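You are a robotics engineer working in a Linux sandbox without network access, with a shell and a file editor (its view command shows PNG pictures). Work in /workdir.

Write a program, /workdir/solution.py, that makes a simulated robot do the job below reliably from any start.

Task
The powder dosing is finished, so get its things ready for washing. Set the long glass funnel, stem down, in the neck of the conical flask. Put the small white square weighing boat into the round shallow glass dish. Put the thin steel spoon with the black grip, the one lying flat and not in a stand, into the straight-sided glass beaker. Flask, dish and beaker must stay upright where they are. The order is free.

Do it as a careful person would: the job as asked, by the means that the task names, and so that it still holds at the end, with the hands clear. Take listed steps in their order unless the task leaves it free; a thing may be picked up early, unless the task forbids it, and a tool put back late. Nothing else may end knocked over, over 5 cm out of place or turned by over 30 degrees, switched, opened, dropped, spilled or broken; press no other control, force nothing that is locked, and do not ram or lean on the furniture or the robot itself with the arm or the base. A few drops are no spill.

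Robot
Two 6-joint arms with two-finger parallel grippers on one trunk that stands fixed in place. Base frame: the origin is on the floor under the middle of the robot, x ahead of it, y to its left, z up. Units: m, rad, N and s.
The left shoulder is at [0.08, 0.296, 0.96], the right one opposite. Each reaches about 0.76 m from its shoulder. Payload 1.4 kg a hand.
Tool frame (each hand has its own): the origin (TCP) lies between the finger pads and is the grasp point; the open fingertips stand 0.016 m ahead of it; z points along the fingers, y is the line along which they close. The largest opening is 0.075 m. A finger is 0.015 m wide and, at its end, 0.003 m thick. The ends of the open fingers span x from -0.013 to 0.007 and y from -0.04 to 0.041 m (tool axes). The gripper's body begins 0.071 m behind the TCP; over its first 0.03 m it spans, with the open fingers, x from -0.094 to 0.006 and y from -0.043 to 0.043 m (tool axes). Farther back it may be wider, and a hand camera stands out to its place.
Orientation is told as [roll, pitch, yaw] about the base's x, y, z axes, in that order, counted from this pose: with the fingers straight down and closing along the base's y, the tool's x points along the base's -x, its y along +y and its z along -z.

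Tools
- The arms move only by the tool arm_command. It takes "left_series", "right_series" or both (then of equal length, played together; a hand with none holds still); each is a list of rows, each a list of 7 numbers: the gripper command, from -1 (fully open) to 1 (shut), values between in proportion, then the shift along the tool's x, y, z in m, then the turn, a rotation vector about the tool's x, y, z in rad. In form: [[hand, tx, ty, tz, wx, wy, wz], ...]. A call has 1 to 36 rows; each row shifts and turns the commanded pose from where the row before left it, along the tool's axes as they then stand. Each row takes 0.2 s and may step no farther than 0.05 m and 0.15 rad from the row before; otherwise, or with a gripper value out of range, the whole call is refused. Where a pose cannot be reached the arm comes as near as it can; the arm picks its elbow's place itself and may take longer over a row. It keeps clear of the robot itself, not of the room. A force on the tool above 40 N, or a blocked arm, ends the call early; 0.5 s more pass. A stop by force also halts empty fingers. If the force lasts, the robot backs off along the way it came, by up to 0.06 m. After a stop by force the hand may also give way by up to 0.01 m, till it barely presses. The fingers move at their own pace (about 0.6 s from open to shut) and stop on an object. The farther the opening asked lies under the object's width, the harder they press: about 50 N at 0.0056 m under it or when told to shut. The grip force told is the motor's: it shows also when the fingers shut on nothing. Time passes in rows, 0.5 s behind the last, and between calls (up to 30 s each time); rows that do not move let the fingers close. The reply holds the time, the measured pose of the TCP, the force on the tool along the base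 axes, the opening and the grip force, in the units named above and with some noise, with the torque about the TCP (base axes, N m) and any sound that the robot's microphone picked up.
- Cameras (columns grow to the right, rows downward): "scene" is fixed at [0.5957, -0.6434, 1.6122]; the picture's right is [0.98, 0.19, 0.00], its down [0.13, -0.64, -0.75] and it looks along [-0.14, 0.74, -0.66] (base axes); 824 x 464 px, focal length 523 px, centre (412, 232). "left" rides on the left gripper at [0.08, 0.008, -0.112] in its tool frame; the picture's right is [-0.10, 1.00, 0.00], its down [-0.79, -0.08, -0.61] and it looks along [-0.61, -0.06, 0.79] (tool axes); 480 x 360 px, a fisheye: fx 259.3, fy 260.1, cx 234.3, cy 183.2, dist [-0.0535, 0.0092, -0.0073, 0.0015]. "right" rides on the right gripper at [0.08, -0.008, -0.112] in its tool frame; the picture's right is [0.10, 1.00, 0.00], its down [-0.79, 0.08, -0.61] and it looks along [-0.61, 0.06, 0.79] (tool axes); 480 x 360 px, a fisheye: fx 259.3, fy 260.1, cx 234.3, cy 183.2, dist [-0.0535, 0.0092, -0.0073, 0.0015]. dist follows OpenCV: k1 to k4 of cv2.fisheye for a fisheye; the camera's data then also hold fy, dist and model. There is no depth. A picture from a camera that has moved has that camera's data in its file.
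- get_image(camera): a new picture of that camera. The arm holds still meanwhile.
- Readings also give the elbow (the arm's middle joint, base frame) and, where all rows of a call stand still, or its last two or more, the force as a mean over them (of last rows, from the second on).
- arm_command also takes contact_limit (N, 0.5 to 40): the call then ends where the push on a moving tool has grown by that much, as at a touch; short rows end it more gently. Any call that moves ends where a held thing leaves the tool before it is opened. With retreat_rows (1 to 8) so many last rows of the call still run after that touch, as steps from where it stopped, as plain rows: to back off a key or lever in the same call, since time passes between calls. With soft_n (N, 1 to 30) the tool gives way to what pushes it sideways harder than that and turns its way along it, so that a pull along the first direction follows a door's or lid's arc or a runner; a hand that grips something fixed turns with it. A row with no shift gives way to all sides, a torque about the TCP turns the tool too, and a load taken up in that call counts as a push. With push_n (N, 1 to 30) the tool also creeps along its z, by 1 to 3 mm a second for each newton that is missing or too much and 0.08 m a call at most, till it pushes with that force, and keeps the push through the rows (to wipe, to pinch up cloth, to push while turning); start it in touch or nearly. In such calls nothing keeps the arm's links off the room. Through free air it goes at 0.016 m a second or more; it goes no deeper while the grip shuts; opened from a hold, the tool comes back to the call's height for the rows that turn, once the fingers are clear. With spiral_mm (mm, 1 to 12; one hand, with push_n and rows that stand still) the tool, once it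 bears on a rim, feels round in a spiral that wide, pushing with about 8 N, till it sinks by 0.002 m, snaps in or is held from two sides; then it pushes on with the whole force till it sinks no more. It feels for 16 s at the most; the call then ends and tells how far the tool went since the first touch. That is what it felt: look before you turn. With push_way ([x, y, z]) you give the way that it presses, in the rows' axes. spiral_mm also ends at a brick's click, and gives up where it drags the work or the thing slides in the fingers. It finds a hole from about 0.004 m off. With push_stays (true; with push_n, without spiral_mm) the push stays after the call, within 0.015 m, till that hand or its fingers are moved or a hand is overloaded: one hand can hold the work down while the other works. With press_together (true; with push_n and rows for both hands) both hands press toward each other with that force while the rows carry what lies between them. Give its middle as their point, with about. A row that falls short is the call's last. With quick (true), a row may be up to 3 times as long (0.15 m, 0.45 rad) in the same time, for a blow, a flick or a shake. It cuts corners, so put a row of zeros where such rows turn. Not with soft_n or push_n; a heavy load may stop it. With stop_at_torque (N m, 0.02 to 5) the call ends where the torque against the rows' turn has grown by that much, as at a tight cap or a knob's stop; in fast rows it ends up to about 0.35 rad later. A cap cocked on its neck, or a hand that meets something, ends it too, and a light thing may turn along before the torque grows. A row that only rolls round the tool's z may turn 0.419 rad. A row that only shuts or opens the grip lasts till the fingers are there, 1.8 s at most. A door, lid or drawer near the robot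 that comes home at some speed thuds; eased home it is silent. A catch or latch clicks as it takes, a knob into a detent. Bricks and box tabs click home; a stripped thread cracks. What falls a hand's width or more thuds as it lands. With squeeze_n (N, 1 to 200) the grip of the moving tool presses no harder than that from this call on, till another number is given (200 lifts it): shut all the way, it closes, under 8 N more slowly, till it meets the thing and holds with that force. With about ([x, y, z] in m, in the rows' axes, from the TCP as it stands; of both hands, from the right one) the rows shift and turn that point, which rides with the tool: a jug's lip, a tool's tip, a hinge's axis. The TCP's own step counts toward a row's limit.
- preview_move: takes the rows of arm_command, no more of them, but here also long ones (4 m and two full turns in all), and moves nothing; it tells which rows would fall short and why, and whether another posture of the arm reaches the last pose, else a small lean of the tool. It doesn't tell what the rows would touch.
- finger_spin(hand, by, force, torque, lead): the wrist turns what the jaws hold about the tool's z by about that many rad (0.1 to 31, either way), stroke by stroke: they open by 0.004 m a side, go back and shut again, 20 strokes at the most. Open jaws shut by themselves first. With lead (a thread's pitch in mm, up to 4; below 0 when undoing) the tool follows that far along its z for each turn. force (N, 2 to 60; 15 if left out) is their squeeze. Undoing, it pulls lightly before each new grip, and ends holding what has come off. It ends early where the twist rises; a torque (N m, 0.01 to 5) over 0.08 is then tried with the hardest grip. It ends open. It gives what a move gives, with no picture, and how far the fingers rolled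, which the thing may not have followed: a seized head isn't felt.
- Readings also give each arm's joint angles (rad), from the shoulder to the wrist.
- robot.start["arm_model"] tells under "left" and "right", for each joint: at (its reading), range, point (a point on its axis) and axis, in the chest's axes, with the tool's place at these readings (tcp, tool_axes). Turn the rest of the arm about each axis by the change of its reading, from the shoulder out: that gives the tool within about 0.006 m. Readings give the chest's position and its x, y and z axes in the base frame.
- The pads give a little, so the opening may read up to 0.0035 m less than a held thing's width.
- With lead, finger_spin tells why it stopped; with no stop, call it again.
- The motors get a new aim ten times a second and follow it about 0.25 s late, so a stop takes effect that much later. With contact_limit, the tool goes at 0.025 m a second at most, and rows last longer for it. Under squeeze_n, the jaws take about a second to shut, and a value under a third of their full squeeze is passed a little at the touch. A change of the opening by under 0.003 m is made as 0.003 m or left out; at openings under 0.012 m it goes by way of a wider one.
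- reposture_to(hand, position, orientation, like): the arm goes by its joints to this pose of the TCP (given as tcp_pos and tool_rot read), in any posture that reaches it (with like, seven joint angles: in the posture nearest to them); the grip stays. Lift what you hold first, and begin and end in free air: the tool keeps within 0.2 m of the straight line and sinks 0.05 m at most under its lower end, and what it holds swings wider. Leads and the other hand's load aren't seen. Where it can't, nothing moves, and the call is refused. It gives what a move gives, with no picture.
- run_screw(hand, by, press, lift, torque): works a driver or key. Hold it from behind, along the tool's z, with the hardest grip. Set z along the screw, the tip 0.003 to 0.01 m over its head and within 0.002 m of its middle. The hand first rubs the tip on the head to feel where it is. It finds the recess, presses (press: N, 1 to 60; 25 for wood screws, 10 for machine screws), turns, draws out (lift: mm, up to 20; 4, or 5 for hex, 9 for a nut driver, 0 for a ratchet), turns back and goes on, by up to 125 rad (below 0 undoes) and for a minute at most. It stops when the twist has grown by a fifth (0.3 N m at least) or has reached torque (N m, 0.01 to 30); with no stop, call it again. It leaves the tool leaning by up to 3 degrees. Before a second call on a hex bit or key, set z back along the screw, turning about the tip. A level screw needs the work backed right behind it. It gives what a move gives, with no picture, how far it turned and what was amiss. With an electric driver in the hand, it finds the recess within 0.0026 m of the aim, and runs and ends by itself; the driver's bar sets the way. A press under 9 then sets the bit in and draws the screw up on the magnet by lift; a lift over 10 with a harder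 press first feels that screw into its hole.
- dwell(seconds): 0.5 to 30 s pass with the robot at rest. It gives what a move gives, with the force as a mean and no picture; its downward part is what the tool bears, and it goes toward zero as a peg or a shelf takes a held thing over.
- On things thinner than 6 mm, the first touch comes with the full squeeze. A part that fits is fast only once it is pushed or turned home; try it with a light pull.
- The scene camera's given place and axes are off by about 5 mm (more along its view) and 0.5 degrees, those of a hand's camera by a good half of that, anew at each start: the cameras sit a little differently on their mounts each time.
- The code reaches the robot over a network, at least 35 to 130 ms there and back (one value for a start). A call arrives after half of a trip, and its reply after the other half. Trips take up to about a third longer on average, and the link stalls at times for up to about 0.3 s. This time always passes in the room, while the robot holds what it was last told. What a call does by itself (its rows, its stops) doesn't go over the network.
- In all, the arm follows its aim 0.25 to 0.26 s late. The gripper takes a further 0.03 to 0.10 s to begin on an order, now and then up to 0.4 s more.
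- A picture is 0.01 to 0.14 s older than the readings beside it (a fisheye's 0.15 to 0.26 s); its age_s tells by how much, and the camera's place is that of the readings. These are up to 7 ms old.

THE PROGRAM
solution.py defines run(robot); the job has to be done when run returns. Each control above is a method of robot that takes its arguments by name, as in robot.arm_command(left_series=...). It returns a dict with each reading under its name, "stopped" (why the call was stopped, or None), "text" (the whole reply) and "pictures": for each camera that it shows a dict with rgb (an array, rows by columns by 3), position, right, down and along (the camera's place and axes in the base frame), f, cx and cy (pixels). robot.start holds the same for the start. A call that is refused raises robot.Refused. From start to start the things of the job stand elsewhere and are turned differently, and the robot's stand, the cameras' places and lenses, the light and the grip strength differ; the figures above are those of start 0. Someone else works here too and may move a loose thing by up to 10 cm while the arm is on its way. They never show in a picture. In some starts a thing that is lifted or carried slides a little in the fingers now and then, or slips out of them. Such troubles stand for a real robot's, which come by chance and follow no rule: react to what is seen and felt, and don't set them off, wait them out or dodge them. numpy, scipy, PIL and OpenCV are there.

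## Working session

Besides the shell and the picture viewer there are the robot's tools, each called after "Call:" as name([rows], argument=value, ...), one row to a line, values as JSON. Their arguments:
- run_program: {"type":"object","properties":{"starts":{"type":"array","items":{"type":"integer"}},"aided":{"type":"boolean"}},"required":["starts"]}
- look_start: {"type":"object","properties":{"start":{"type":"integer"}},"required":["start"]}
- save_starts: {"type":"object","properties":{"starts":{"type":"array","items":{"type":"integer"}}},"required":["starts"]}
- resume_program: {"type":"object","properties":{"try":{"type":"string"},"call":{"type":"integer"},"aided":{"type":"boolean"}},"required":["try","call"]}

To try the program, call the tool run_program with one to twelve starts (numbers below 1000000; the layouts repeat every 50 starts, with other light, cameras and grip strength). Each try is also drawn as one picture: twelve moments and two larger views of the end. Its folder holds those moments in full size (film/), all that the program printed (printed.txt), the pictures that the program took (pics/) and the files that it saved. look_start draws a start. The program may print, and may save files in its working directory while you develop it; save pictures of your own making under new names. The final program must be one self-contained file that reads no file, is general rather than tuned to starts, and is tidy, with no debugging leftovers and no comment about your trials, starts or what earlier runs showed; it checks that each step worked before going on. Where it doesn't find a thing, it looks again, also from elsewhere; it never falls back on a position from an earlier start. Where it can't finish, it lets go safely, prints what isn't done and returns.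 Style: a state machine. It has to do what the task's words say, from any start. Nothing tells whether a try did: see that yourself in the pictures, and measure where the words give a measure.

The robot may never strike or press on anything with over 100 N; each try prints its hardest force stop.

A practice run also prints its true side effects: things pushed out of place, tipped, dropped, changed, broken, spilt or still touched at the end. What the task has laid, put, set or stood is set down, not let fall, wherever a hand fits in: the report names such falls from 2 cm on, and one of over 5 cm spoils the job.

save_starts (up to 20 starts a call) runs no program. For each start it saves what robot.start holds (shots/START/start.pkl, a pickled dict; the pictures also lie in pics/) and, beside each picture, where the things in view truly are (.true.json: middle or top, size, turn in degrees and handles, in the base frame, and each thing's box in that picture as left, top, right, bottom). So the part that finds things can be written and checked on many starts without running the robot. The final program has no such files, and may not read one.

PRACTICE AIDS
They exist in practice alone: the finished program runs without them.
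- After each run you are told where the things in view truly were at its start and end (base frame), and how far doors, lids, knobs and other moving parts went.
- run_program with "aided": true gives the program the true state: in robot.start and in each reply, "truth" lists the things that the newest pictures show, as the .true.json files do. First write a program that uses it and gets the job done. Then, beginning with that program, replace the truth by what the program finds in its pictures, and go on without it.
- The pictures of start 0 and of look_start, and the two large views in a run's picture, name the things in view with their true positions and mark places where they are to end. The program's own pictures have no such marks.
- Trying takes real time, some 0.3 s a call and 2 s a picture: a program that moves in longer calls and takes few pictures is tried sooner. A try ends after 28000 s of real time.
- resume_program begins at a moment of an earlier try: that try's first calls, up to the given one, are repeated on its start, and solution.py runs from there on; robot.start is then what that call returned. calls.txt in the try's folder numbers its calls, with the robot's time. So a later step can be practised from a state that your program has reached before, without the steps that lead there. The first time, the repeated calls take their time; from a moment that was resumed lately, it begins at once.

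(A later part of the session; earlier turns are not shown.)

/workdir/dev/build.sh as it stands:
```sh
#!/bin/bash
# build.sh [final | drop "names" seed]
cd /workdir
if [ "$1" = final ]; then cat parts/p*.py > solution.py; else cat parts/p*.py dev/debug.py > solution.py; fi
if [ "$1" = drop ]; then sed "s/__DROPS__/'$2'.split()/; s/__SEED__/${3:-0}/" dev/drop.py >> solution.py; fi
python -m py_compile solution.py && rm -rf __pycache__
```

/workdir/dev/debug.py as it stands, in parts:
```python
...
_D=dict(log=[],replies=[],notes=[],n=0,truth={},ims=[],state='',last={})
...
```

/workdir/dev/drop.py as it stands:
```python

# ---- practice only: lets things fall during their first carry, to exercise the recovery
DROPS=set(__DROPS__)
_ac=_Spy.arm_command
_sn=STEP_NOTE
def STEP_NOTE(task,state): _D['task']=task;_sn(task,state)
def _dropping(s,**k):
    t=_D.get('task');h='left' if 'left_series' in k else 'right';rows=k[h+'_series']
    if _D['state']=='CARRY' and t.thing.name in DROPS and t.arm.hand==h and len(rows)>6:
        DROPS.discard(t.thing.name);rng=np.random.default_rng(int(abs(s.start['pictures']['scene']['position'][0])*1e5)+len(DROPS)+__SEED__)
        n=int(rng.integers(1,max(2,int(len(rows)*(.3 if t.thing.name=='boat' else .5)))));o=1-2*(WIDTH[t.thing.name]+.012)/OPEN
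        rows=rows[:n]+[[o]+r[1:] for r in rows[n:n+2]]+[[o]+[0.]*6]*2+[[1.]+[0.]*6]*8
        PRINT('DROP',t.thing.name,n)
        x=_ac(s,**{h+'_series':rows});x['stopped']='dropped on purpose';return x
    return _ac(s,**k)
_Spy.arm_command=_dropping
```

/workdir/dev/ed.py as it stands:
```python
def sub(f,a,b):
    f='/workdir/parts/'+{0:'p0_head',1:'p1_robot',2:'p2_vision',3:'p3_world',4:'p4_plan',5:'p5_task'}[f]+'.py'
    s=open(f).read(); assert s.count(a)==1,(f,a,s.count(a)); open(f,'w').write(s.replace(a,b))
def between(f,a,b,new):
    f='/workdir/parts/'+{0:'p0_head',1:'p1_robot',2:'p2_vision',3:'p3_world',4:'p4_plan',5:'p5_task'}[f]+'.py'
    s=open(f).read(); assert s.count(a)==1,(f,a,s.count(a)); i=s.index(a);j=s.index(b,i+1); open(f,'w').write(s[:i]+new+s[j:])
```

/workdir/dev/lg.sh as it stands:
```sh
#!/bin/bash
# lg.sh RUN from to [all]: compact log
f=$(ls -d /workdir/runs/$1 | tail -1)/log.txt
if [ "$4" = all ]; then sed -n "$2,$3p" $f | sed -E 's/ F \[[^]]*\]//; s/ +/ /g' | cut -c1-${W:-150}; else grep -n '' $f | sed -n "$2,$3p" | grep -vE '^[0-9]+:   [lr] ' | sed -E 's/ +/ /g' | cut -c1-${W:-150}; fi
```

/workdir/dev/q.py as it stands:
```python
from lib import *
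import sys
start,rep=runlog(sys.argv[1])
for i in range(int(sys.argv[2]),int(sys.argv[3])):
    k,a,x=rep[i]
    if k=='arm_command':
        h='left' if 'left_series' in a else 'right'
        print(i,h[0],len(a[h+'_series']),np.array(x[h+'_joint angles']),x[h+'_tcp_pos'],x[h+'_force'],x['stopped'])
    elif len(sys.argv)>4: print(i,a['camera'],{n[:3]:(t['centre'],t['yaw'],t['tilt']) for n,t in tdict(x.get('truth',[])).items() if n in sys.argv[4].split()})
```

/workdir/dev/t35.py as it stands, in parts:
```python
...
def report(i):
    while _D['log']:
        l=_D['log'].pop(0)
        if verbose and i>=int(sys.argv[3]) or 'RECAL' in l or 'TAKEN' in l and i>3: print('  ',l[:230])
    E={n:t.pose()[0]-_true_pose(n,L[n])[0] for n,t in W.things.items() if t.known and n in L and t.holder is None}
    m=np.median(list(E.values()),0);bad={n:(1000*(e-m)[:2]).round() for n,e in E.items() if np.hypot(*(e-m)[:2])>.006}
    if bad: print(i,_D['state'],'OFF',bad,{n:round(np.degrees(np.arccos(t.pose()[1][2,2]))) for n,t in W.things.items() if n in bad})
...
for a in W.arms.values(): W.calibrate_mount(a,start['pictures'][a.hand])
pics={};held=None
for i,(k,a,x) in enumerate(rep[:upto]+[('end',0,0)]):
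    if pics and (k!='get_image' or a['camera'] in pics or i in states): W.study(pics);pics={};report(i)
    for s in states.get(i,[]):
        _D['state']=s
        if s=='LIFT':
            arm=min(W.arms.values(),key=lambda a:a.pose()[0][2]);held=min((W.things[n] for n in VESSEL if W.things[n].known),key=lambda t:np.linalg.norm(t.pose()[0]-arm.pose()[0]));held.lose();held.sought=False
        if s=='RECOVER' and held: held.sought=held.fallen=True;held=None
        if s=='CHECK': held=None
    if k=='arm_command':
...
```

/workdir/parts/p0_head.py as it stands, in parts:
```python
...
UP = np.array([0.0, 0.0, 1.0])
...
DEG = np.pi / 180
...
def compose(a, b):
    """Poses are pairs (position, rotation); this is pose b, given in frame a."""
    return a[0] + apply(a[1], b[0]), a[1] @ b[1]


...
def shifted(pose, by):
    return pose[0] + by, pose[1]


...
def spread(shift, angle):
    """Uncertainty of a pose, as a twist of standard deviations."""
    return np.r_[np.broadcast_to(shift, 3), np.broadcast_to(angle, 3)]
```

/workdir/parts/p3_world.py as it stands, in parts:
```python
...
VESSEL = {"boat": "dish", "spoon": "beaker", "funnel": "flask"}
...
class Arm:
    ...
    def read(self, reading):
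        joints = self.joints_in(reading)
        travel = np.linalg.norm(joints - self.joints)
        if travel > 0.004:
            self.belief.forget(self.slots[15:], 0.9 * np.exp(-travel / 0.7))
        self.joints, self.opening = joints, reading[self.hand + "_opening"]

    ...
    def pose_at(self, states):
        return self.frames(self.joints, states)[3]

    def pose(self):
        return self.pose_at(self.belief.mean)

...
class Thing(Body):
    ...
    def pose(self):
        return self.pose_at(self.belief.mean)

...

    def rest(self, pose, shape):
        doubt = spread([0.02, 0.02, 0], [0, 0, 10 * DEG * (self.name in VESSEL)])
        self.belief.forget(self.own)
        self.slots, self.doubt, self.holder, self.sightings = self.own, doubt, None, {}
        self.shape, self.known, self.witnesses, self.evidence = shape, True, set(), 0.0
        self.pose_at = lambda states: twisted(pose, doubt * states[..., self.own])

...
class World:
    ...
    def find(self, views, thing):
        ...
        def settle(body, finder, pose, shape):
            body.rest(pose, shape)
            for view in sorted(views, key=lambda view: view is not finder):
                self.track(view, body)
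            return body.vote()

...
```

```bash
cd /workdir/dev; W=190 ./lg.sh 019_start22 415 522;  python3 q.py 019_start22 286 352 "funnel" | grep "fun" | cut -d' ' -f1,3- | uniq -f1| cut -c1-170; python3 q.py 019_start22 336 350 | cut -c1-120
```

```text
415:== RECOVER call 286
421:== SURVEY call 291
422:v139 scene bea .47 fla .57 dis .56 boa .41(.9) spo .49 fun .52F,.51(.9) |
423:v140 left bea .28 fla .35 dis .48 boa .43 spo .41 fun .36F,.34 |
424:v141 right bea .38 fla .51(.3) dis .52 boa .21,.18,.12?,.16? spo .56 fun .43F,.62TAKEN,.43 |
425:== CHOOSE call 294
426:funnel 0.0 left
427:relay 0.0 [-0.0025 -0. -0.0507] [ 0.2755 0.5807 -0.766 ]
428:== PREPARE call 294
429:v142 scene bea .46 fun .52(.9) fla .56 dis .56 boa .44(.8) spo .50 |
431:v143 right fun .53 fla .40(.8) dis .45 boa .02,.10?,.15? |
432:== APPROACH call 297
434:v144 scene bea .40(.6) fun .45(.9) fla .54(.5) dis .53 boa .51 spo .45(.8) |
435:v145 left fun .36(.8) fla .55(.3) dis .60(.7) boa .57(.5) |
438:v146 scene bea .40(.6) fun .48(.7) fla .56(.5) dis .47(.7) boa .49 spo .45(.8) |
439:v147 left fun .37(.6) fla .58(.3) dis .50 boa .42 |
440:== GRASP call 304
442:v148 left fun .37(.5) dis .51 boa .37 |
444:v149 left fun .33(.5),.34(.5),.22? dis .47 boa .27,.24,.11?,.04? |
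448: settled [ 1.6 -0.1 0.6]
450:== LIFT call 312
452:TROUBLE the left arm stopped: stopped in row 6 (left hand): the held thing left the tool; the commanded pose is now the measured one
453:== RECOVER call 313
460:== SURVEY call 319
461:v150 scene bea .46 fla .57 dis .56(.9) boa .15(.7),.14(.7),.15?,.22? spo .51 fun .53F,.54(.9) |
462:v151 left bea .29(.8),.27(.8) fla .34,.37 dis .51 boa .50 spo .45 fun .43F,.72TAKEN,.43 |
463:v152 right bea .39 fla .51(.3) dis .52 boa .15,.14,.15?,.12? spo .55 fun .41F,.42 |
464:== CHOOSE call 322
465:funnel 0.007 left
466:== PREPARE call 322
467:v153 scene bea .46 fun .54(.9) fla .56 dis .58(.9) boa .28(.8),.16?,.19? spo .51 |
469:v154 right fun .50 fla .38(.8) dis .48 boa .04,.12?,.15? |
470:== APPROACH call 325
472:v155 scene bea .39(.6) fun .46(.8) fla .54(.5) dis .54 boa .44 spo .46(.8) |
473:v156 left fun .32(.8),.28(.8) fla .61(.5) dis .58(.7) boa .55(.5) |
476:v157 scene bea .38(.6) fun .45(.7) fla .55(.5) dis .49(.8) boa .46(.8) spo .46(.8) |
477:v158 left fun .34(.6) fla .62(.3) dis .53 boa .51 |
478:== GRASP call 332
480:v159 left fun .34(.5) dis .51 boa .48 |
482:v160 left fun .32(.5),.31(.5),.23? dis .52 boa .38 |
484: settled [0.2 0.3 0.3]
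486:== LIFT call 338
488:== CARRY call 339
489:0.0143 [-0.5403 -0.1745 0. ]
492:== ALIGN call 341
493:v161 right fla .37(.8) dis .51 boa .03,.05?,.09? fun .31(.4) | fun tip[ 54. -24. 220.] err[-60. 31. -49.] tilt 3/43
494:v162 scene bea .38(.6) fla .55(.5) dis .59 boa .34,.12?,.13? fun .10(.9),.05(.9),.19(.7) spo .46(.8) | fun tip[ 54. -24. 220.] err[-60. 31. -49.] tilt 3/43
495:v163 left | fun tip[ 54. -24. 220.] err[-60. 31. -49.] tilt 3/43
498: settled [ 0.7 -0.3 1.9]
499:v164 right fla .37(.8) dis .49 boa .02,.03,.07?,.17? fun .22(.7) | fun tip[-88. 51. 193.] err[ 1. 2. -11.] tilt 37/37
500:v165 scene bea .38(.6) fla .55(.5) dis .59 boa .36 fun .11(.9),.03,.27(.8) spo .46(.8) | fun tip[-88. 51. 193.] err[ 1. 2. -11.] tilt 37/37
501:v166 left | fun tip[-88. 51. 193.] err[ 1. 2. -11.] tilt 37/37
502:== CARRY call 349
503:-0.0731 [-0.5393 0. 0. ]
504:== LAY_DOWN call 349
506:v167 scene bea .46 fla .54 dis .62(.9) boa .33,.09?,.10? fun .29(.7) spo .51 | fun tip[-88. 51. 194.] err[ 1. 3. -10.] tilt 37/37
507:v168 right bea .41 fla .49(.3) dis .53 boa .18,.17?,.10? spo .55 | fun tip[-88. 51. 194.] err[ 1. 3. -10.] tilt 37/37
508:-0.0202 [ 0.5731 -0.1849 0.944 ] [ 0.9777 -0. -0.21 ]
509:TROUBLE no free place for the funnel
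510:== RECOVER call 352
511:v169 scene bea .46 fla .54 dis .60 boa .31,.16?,.10? fun .29(.7) spo .51 | fun tip[-89. 51. 194.] err[ 0. 3. -9.] tilt 37/37
512:v170 left | fun tip[-89. 51. 194.] err[ 0. 3. -9.] tilt 37/37
513:v171 right bea .40 fla .49(.3) dis .53 boa .15,.16,.14?,.10? spo .56 | fun tip[-89. 51. 194.] err[ 0. 3. -9.] tilt 37/37
515:== CARRY call 356
516:-0.0774 [-0.5402 0. 0. ]
517:== LAY_DOWN call 356
518:v172 scene bea .47 fla .54 dis .60 boa .30,.08?,.09? fun .29(.7) spo .51 | fun tip[-89. 51. 195.] err[ 1. 2. -8.] tilt 37/37
519:v173 right bea .40 fla .47(.3) dis .54 boa .23,.17?,.12? spo .56 | fun tip[-89. 51. 195.] err[ 1. 2. -8.] tilt 37/37
520:-0.0202 [ 0.5713 -0.1852 0.942 ] [ 0.9773 0. -0.212 ]
521:TROUBLE no free place for the funnel
522:== RECOVER call 358
291 {'fun': ([0.475, 0.134, 0.934], 156.0, 81)}
319 {'fun': ([0.481, 0.12, 0.934], 174.0, 81)}
341 {'fun': ([0.674, -0.074, 1.216], 179.0, 43)}
346 {'fun': ([0.665, -0.07, 1.197], 176.0, 37)}
350 {'fun': ([0.665, -0.07, 1.198], 176.0, 37)}
336 l 4 [0.443 0.426 0.    1.494 0.843 1.958 1.33 ] [0.4858, 0.1238, 0.9422] [-0.9, -1.5, 2.1] None
337 l 8 [0.442 0.435 0.    1.491 0.845 1.957 1.33 ] [0.486, 0.1245, 0.9388] [-3.4, 0.9, -0.4] None
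338 l 9 [0.466 0.403 0.    1.374 1.016 1.958 1.351] [0.4726, 0.118, 0.9792] [0.5, 1.1, -3.2] None
339 l 29 [0.649 0.592 0.    0.768 1.061 1.871 0.323] [0.4956, 0.0147, 1.0833] [-4.7, 2.8, -4.8] None
340 l 28 [ 0.559  0.932  0.     0.698 -0.517  1.611  0.003] [0.6696, -0.0735, 1.2298] [-5.9, 3.4, -1.7] None
344 l 8 [ 0.562  0.908  0.     0.948 -0.845  1.602  0.007] [0.6607, -0.0723, 1.2022] [7.4, -4.7, -0.2] None
345 l 5 [ 0.559  0.892  0.     0.948 -0.845  1.602  0.012] [0.6592, -0.0684, 1.2117] [4.2, -2.9, -0.9] None
349 r 18 [-0.002 -0.372  0.     1.613  1.276  1.571 -0.075] [0.3014, -0.3039, 1.1214] [2.0, -0.3, 1.8] None
```

```bash
cd /workdir/dev; cat > e_.py <<'E'
from ed import *
sub(3,'''    def rest(self, pose, shape):
        doubt = spread([0.02, 0.02, 0], [0, 0, 10 * DEG * (self.name in VESSEL)])
''','''    def rest(self, pose, shape, askew=False):
        """Puts the thing on the bench; askew, it may lean on something."""
        doubt = spread([0.02, 0.02, 0.004 * askew], np.array([12 * askew, 12 * askew, 10 * (self.name in VESSEL)]) * DEG)
''')
sub(3,'''            body.rest(pose, shape)
            for view in sorted''','''            dish, eye = self.things["dish"], finder.pose_at(self.belief.mean)[0]
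            on_dish = thing.name == "boat" and dish.known and np.linalg.norm(pose[0] - dish.pose()[0]) < 0.07
            body.rest(shifted(pose, 0.005 * on_dish * (eye - pose[0]) / (eye - pose[0])[2]), shape, on_dish)
            for view in sorted''')
E
python3 e_.py; ./build.sh; python3 - <<'E'
s=open('t35.py').read()
s=s.replace("pics={};report(i)","pics={};boat(i)").replace("pics={};held=None","""pics={};held=None
def boat(i):
    t,v=W.things['boat'],W.things['dish'];lg=[l for l in _D['log'] if 'boa' in l];_D['log'].clear()
    if t.known and 'boat' in L and np.hypot(*np.subtract(L['boat']['centre'],L['dish']['centre'])[:2])<.08:
        e=compose(t.pose(),(.005*UP,np.eye(3)))[0]-v.pose()[0]
        print(name,i,_D['state'],t.shape[:2],{k[0]:round(float(v),2) for k,v in t.sightings.items()},(1000*e).round(),(1000*(np.array(L['boat']['centre'])-L['dish']['centre']+[0,0,.007])).round(),'tilt',round(np.degrees(np.arccos(t.pose()[1][2,2]))),L['boat']['tilt'],flush=True)
""").replace("if s=='CHECK': held=None","if s=='CHECK' and held: held.sought=held.fallen=True;held=None")
open('t47.py','w').write(s)
E
(echo 019_start22 170; echo 007_start0 45; echo 007_start5 45; echo 017_start5 98; echo 018_start13 40;  echo 018_start7 60) | xargs -P2 -L1 timeout 280 python3 t47.py 2>&1 | grep -v "^ \|Trace" | sort -s -k1,1
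```

```text
007_start0 done 21
007_start5 done 20
017_start5 94 PREPARE up {'s': 0.24} [  31. -471.    5.] [-1.  0.  9.] tilt 0 180
017_start5 96 PREPARE up {'l': -0.21} [  31. -471.    5.] [-1.  0.  9.] tilt 0 180
017_start5 done 49
018_start13 done 19
018_start7 done 23
019_start22 125 SURVEY up {'l': 0.31, 's': 0.22, 'r': 0.05} [-13. -16.  11.] [-10. -20.  15.] tilt 17 19
019_start22 126 PREPARE up {'s': 0.22} [-13. -16.  11.] [-10. -20.  15.] tilt 17 19
019_start22 129 APPROACH bo {'s': 0.16, 'r': 0.3} [-10. -16.  11.] [-10. -20.  15.] tilt 18 19
019_start22 133 APPROACH bo {'r': 0.26} [ -9. -16.  11.] [-10. -20.  15.] tilt 18 19
019_start22 135 GRASP bo {'r': 0.11} [ -9. -16.  13.] [-10. -20.  15.] tilt 18 19
019_start22 137 GRASP bo {'r': 0.12} [ -9. -15.  13.] [-10. -20.  15.] tilt 17 19
019_start22 138 GRASP bo {'r': 0.11} [ -8. -16.  13.] [-10. -20.  15.] tilt 17 19
019_start22 145 SURVEY up {'s': 0.3, 'l': 0.29, 'r': 0.24} [ -8. -18.  12.] [-10. -20.  15.] tilt 17 19
019_start22 146 PREPARE up {'s': 0.3} [ -7. -18.  12.] [-10. -20.  15.] tilt 17 19
019_start22 150 APPROACH up {'r': 0.23, 's': 0.07} [ -9. -17.  11.] [-10. -20.  15.] tilt 17 19
019_start22 152 GRASP bo {'r': 0.12} [-10. -17.  11.] [-10. -20.  15.] tilt 17 19
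019_start22 154 GRASP bo {'r': 0.08} [ -9. -17.  11.] [-10. -20.  15.] tilt 17 19
019_start22 156 GRASP bo {'r': 0.1} [-10. -17.  12.] [-10. -20.  15.] tilt 17 19
019_start22 157 GRASP bo {'r': 0.09} [-10. -17.  12.] [-10. -20.  15.] tilt 17 19
019_start22 164 SURVEY up {'s': 0.28, 'l': 0.29, 'r': 0.17} [ -8. -18.  10.] [-10. -20.  15.] tilt 17 19
019_start22 165 PREPARE up {'s': 0.29} [ -7. -18.  11.] [-10. -20.  15.] tilt 17 19
019_start22 168 APPROACH bo {'s': 0.26, 'l': 0.33} [ -9. -21.  12.] [-10. -20.  15.] tilt 17 19
019_start22 done 80
```

```bash
cd /workdir/dev; grep -n "== CHECK\|== RECOVER\|== SURVEY" ../runs/{007_start0,007_start5,018_start13,018_start7,008_start5,008_start0}/log.txt | awk -F: '{a[$1]=a[$1]" "$3} END{for(k in a)print k,a[k]}' | sed 's/== //g; s/call //g' | cut -c1-160; sed -i "s/    if t.known and 'boat' in L/    if verbose and i>=int(sys.argv[3]): print(*[l[:200] for l in lg],sep='\\\\n')\n    if t.known and 'boat' in L/" t47.py; python3 t47.py 018_start13 45 25 2>&1 | tail -12
```

```text
../runs/018_start7/log.txt  SURVEY 2 RECOVER 20 SURVEY 25 CHECK 56 CHECK 92 CHECK 139
../runs/008_start0/log.txt  SURVEY 4 RECOVER 22 SURVEY 27 RECOVER 45 SURVEY 49 CHECK 82 CHECK 130
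../runs/007_start0/log.txt  SURVEY 4 RECOVER 25 CHECK 28 RECOVER 46 SURVEY 51 CHECK 91
../runs/018_start13/log.txt  SURVEY 4 CHECK 37 CHECK 76 CHECK 121
../runs/008_start5/log.txt  SURVEY 4 RECOVER 23 SURVEY 27 CHECK 62 CHECK 112
../runs/007_start5/log.txt  SURVEY 4 RECOVER 24 SURVEY 27 CHECK 82 CHECK 127



v19 scene bea .51 fla .57 dis .46(.4) spo .54 boa .26?,.16? |
v20 right bea .47 fun .51 fla .44 dis .20,.00? spo .47 boa .13?,.32? |
v21 left fun .42(.6) fla .18(.7),.22(.7) dis .62 boa .29?,.27? |
v22 scene bea .49 fun .43 fla .55 dis .51 spo .52 boa .29? |
v23 left bea .42 fun .34(.2) fla .39 spo .63 boa .20?,.15? |
018_start13 done 18
```

```bash
cd /workdir/dev; sed -n 200,364p ../parts/p2_vision.py
```

```text
class View(Body):
    """A picture with its line and edge maps; its pose is that of the camera."""

    WAYS = 12                                                       # orientations per half turn

    def __init__(self, picture, camera):
        super().__init__(camera.name, camera.slots, camera.pose_at)
        self.focal = np.array([picture["f"], picture.get("fy", picture["f"])])
        self.centre = np.array([picture["cx"], picture["cy"]]) - 0.5
        self.fisheye = picture["dist"] if picture.get("model") == "fisheye" else None
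        self.gray = np.asarray(picture["rgb"], np.float32).mean(2)
        self.usable = np.zeros(self.gray.shape, np.uint8)
        self.usable[3:-3, 3:-3] = 1
        if self.fisheye is not None:
            y, x = np.indices(self.gray.shape)
            rim = (cv2.blur(self.gray, (3, 3)) < 12) & (np.hypot(x - self.centre[0], y - self.centre[1]) > 220)
            self.usable[cv2.dilate(rim.astype(np.uint8), np.ones((11, 11))) > 0] = 0
        self.filter()

    def against(self, gray, usable):
        """This view without the fine detail that an earlier picture of the same fixed camera showed too."""
        view = copy.copy(self)
        view.usable = self.usable & usable
        gain = np.median(((self.gray + 1) / (gray + 1))[view.usable > 0])
        view.gray = np.maximum(self.gray - gain * (gray - cv2.GaussianBlur(gray, (0, 0), 6)), 0)
        view.filter(any_line=True)
        return view

    def filter(self, any_line=False):
        """Fills the maps [kind, orientation, row, column] of strength over the grain."""
        level = cv2.GaussianBlur(self.gray, (0, 0), 3) + 30
        bright = level > np.percentile(level, 55)
        y, x = np.mgrid[-6:7, -6:7].astype(np.float32)

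        def responses(width, order):
            out = []
            for angle in np.arange(self.WAYS) * np.pi / self.WAYS:
                across = (x * np.cos(angle) + y * np.sin(angle)) / width
                bell = np.exp(-0.5 * (across ** 2 + ((y * np.cos(angle) - x * np.sin(angle)) / 2) ** 2))
                kernel = bell * (across if order == 1 else across ** 2 - (bell * across ** 2).sum() / bell.sum())
                out.append(cv2.filter2D(self.gray, -1, kernel / np.abs(kernel).sum()) / level)
            out = np.array(out)
            return out / max(1.48 * np.median(np.abs(out[::3, bright])), 0.002)

        ridge, edge = responses(0.9, 2), responses(0.9, 1)
        dark = np.maximum(ridge - 0.4 * np.abs(edge), 0.3 * np.abs(edge))
        shine = -ridge - 0.2 * np.abs(edge)
        self.strength = np.empty((4 * self.WAYS,) + self.gray.shape, np.float16)
        self.evidence = np.empty(self.strength.shape, np.uint8)     # 127 stands for certainty
        for k, layer in enumerate(itertools.chain(np.maximum(dark, shine) if any_line else dark, edge, -edge, shine)):
            self.strength[k], self.evidence[k] = layer, 127.5 - 381 / (np.maximum(layer, 1) + 2)
        self.busy = np.maximum(self.evidence.max(0) / 127 - 0.25, 0)
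        self.merits = {}

    def merit(self, slack):
        """Evidence over the clutter around it, for outlines that may lie slack pixels off."""
        if slack not in self.merits:
            disc = cv2.getStructuringElement(cv2.MORPH_ELLIPSE, (2 * slack + 1, 2 * slack + 1))
            wide = np.array([cv2.dilate(layer, disc) for layer in self.evidence], np.int8)
            for a, b in ((0, 1), (1, 3), (3, 4)):
                group = wide[a * self.WAYS:b * self.WAYS]
                group -= np.rint(cv2.GaussianBlur(group.mean(0, np.float32), (0, 0), 4 + slack)).astype(np.int8)
            self.merits[slack] = wide
        return self.merits[slack]

    def project(self, points):
        """Pixels of points given in the camera's frame."""
        flat, depth = points[..., :2], points[..., 2]
        if self.fisheye is None:
            scale = 1 / np.maximum(depth, 1e-3)
        else:
            radius = np.hypot(flat[..., 0], flat[..., 1]) + 1e-9
            angle = np.arctan2(radius, depth)
            k, s = self.fisheye, np.minimum(angle, 1.3) ** 2
            scale = angle * (1 + s * (k[0] + s * (k[1] + s * (k[2] + s * k[3])))) / radius
        return flat * scale[..., None] * self.focal + self.centre

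    def cell(self, pixels):
        rows, columns = self.gray.shape
        return (np.clip(pixels[..., 1] + 0.5, 0, rows - 1).astype(int),
                np.clip(pixels[..., 0] + 0.5, 0, columns - 1).astype(int))

    def hide(self, balls, camera, margin):
        """Marks what lies behind (or around) these balls as not usable."""
        centres = (balls[:, :3] - camera[0]) @ camera[1]
        distance = np.linalg.norm(centres, axis=1)
        ahead = (centres[:, 2] > 0.3 * distance) & (distance > 0.03)
        radii = (balls[:, 3] + margin) / distance * self.focal[0]
        if self.fisheye is None:
            radii *= (distance / np.maximum(centres[:, 2], 1e-3)) ** 1.5
        for pixel, radius in zip(self.project(centres[ahead]), radii[ahead]):
            cv2.circle(self.usable, (int(pixel[0]), int(pixel[1])), int(radius + 2), 0, -1)

    def hide_hull(self, points, camera):
        inside = (points - camera[0]) @ camera[1]
        if inside[:, 2].min() > 0.01:
            hull = cv2.convexHull(self.project(inside).astype(np.int32))
            cv2.fillConvexPoly(self.usable, hull, 0)
            cv2.polylines(self.usable, [hull], True, 0, 5)

    def trace(self, name, seen, every=1):
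        """Pixels, normals, map layers, weights and points of a thing at pose seen (camera frame)."""
        points, tangents, kinds, weights = outline(name, inverse(seen)[0])
        back = np.swapaxes(seen[1], -1, -2)
        points = points[..., ::every, :] @ back + seen[0][..., None, :]
        pixels = self.project(points)
        way = self.project(points + 1e-3 * (tangents[..., ::every, :] @ back)) - pixels
        angle = np.arctan2(way[..., 0], -way[..., 1])
        sector = np.rint(angle * self.WAYS / np.pi).astype(int)
        kinds = kinds[::every]
        layers = np.array([0, 1, 3])[kinds] * self.WAYS + sector % (np.array([1, 2, 1])[kinds] * self.WAYS)
        return pixels, angle, layers, weights[..., ::every], points

    def match(self, name, pose, camera, slack=1, every=1):
        """Mean merit of a thing's outline at the poses, and the share of it that is in view."""
        pixels, _, layers, weights, _ = self.trace(name, compose(inverse(camera), pose), every)
        cell = self.cell(pixels)
        shown = weights * self.usable[cell]
        total = weights.sum(-1) + 1e-9
        return (self.merit(slack)[(layers,) + cell] * shown).sum(-1) / (127 * total), shown.sum(-1) / total

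    def doubt(self, name, pose, camera):
        """What speaks against a find: a grip that is not black, no plain bench round a boat or dish."""
        seen = compose(inverse(camera), pose)

        def cells(points):
            return self.cell(self.project(points @ np.swapaxes(seen[1], -1, -2) + seen[0][..., None, :]))

        if "spoon" in name:
            grip = self.gray[cells(np.vstack([np.eye(3), -np.eye(3)]) * 0.006)].mean(-1)
            bench = self.gray[cells(np.array(list(itertools.product([0.014], (-0.04, 0.04), (-0.08, -0.04, 0, 0.04)))))]
            return np.clip(1.5 * (grip / (np.sort(bench, -1)[..., -3] + 1) - 0.35), 0, 0.5)
        if name not in ("boat", "upturned boat", "dish"):
            return 0 * pose[0][..., 0]
        halo = 9 * np.linalg.norm(seen[0], axis=-1)[..., None, None] / self.focal[0]
        around = cells(ring(1, 0, 20, LINE)[0] * ((0.044 if name == "dish" else 0.031) + halo) + 0.005 * UP)
        inside = self.gray[cells(ring(0.008, 0.005, 4, LINE)[0])].mean(-1)
        unlike = np.abs(np.log((np.median(self.gray[around], -1) + 1) / (inside + 1)))
        clutter = np.sort(np.where(self.usable[around], self.busy[around], 0.15), -1)[..., :14].mean(-1)
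        return 1.5 * clutter + np.clip(2 * (unlike - 0.12), 0, 0.5) + 0.06 * (name == "upturned boat")

    def offsets(self, name, pose, camera, window):
        """How far the picture's curves lie beside the thing's outline, with weights and slopes."""
        pixels, angle, layers, weights, points = self.trace(name, compose(inverse(camera), pose))
        normals = np.stack([np.cos(angle), np.sin(angle)], -1)
        steps = np.arange(-int(4 * window) - 2, int(4 * window) + 3) * 0.5
        rows, columns = self.gray.shape
        probe = np.clip(pixels[:, None] + steps[:, None] * normals[:, None], 0, (columns - 1.01, rows - 1.01))
        u, v = probe[..., 0].astype(int), probe[..., 1].astype(int)
        a, b = probe[..., 0] - u, probe[..., 1] - v
        layer, s = layers[:, None], self.strength
        profile = ((s[layer, v, u] * (1 - a) + s[layer, v, u + 1] * a) * (1 - b)
                   + (s[layer, v + 1, u] * (1 - a) + s[layer, v + 1, u + 1] * a) * b)
        before, here, after = profile[:, :-2], profile[:, 1:-1], profile[:, 2:]
        clear = np.maximum(here - 1, 0)
        peaks = (here >= before) * (here > after) * clear / (clear + 4) * np.exp(-0.5 * (steps[1:-1] / window) ** 2)
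        best = np.arange(len(pixels)), peaks.argmax(1)
        bend = np.minimum(before[best] - 2 * here[best] + after[best], -1e-6)
        offsets = steps[1:-1][best[1]] + np.clip(0.25 * (before[best] - after[best]) / bend, -0.25, 0.25)
        weights = weights * peaks[best] * self.usable[self.cell(pixels)]
        slopes = np.stack([((self.project(points + 1e-4 * axis) - pixels) * normals).sum(-1) / 1e-4
                           for axis in camera[1]], -1)
        return offsets, weights, slopes, points @ camera[1].T + camera[0]
```

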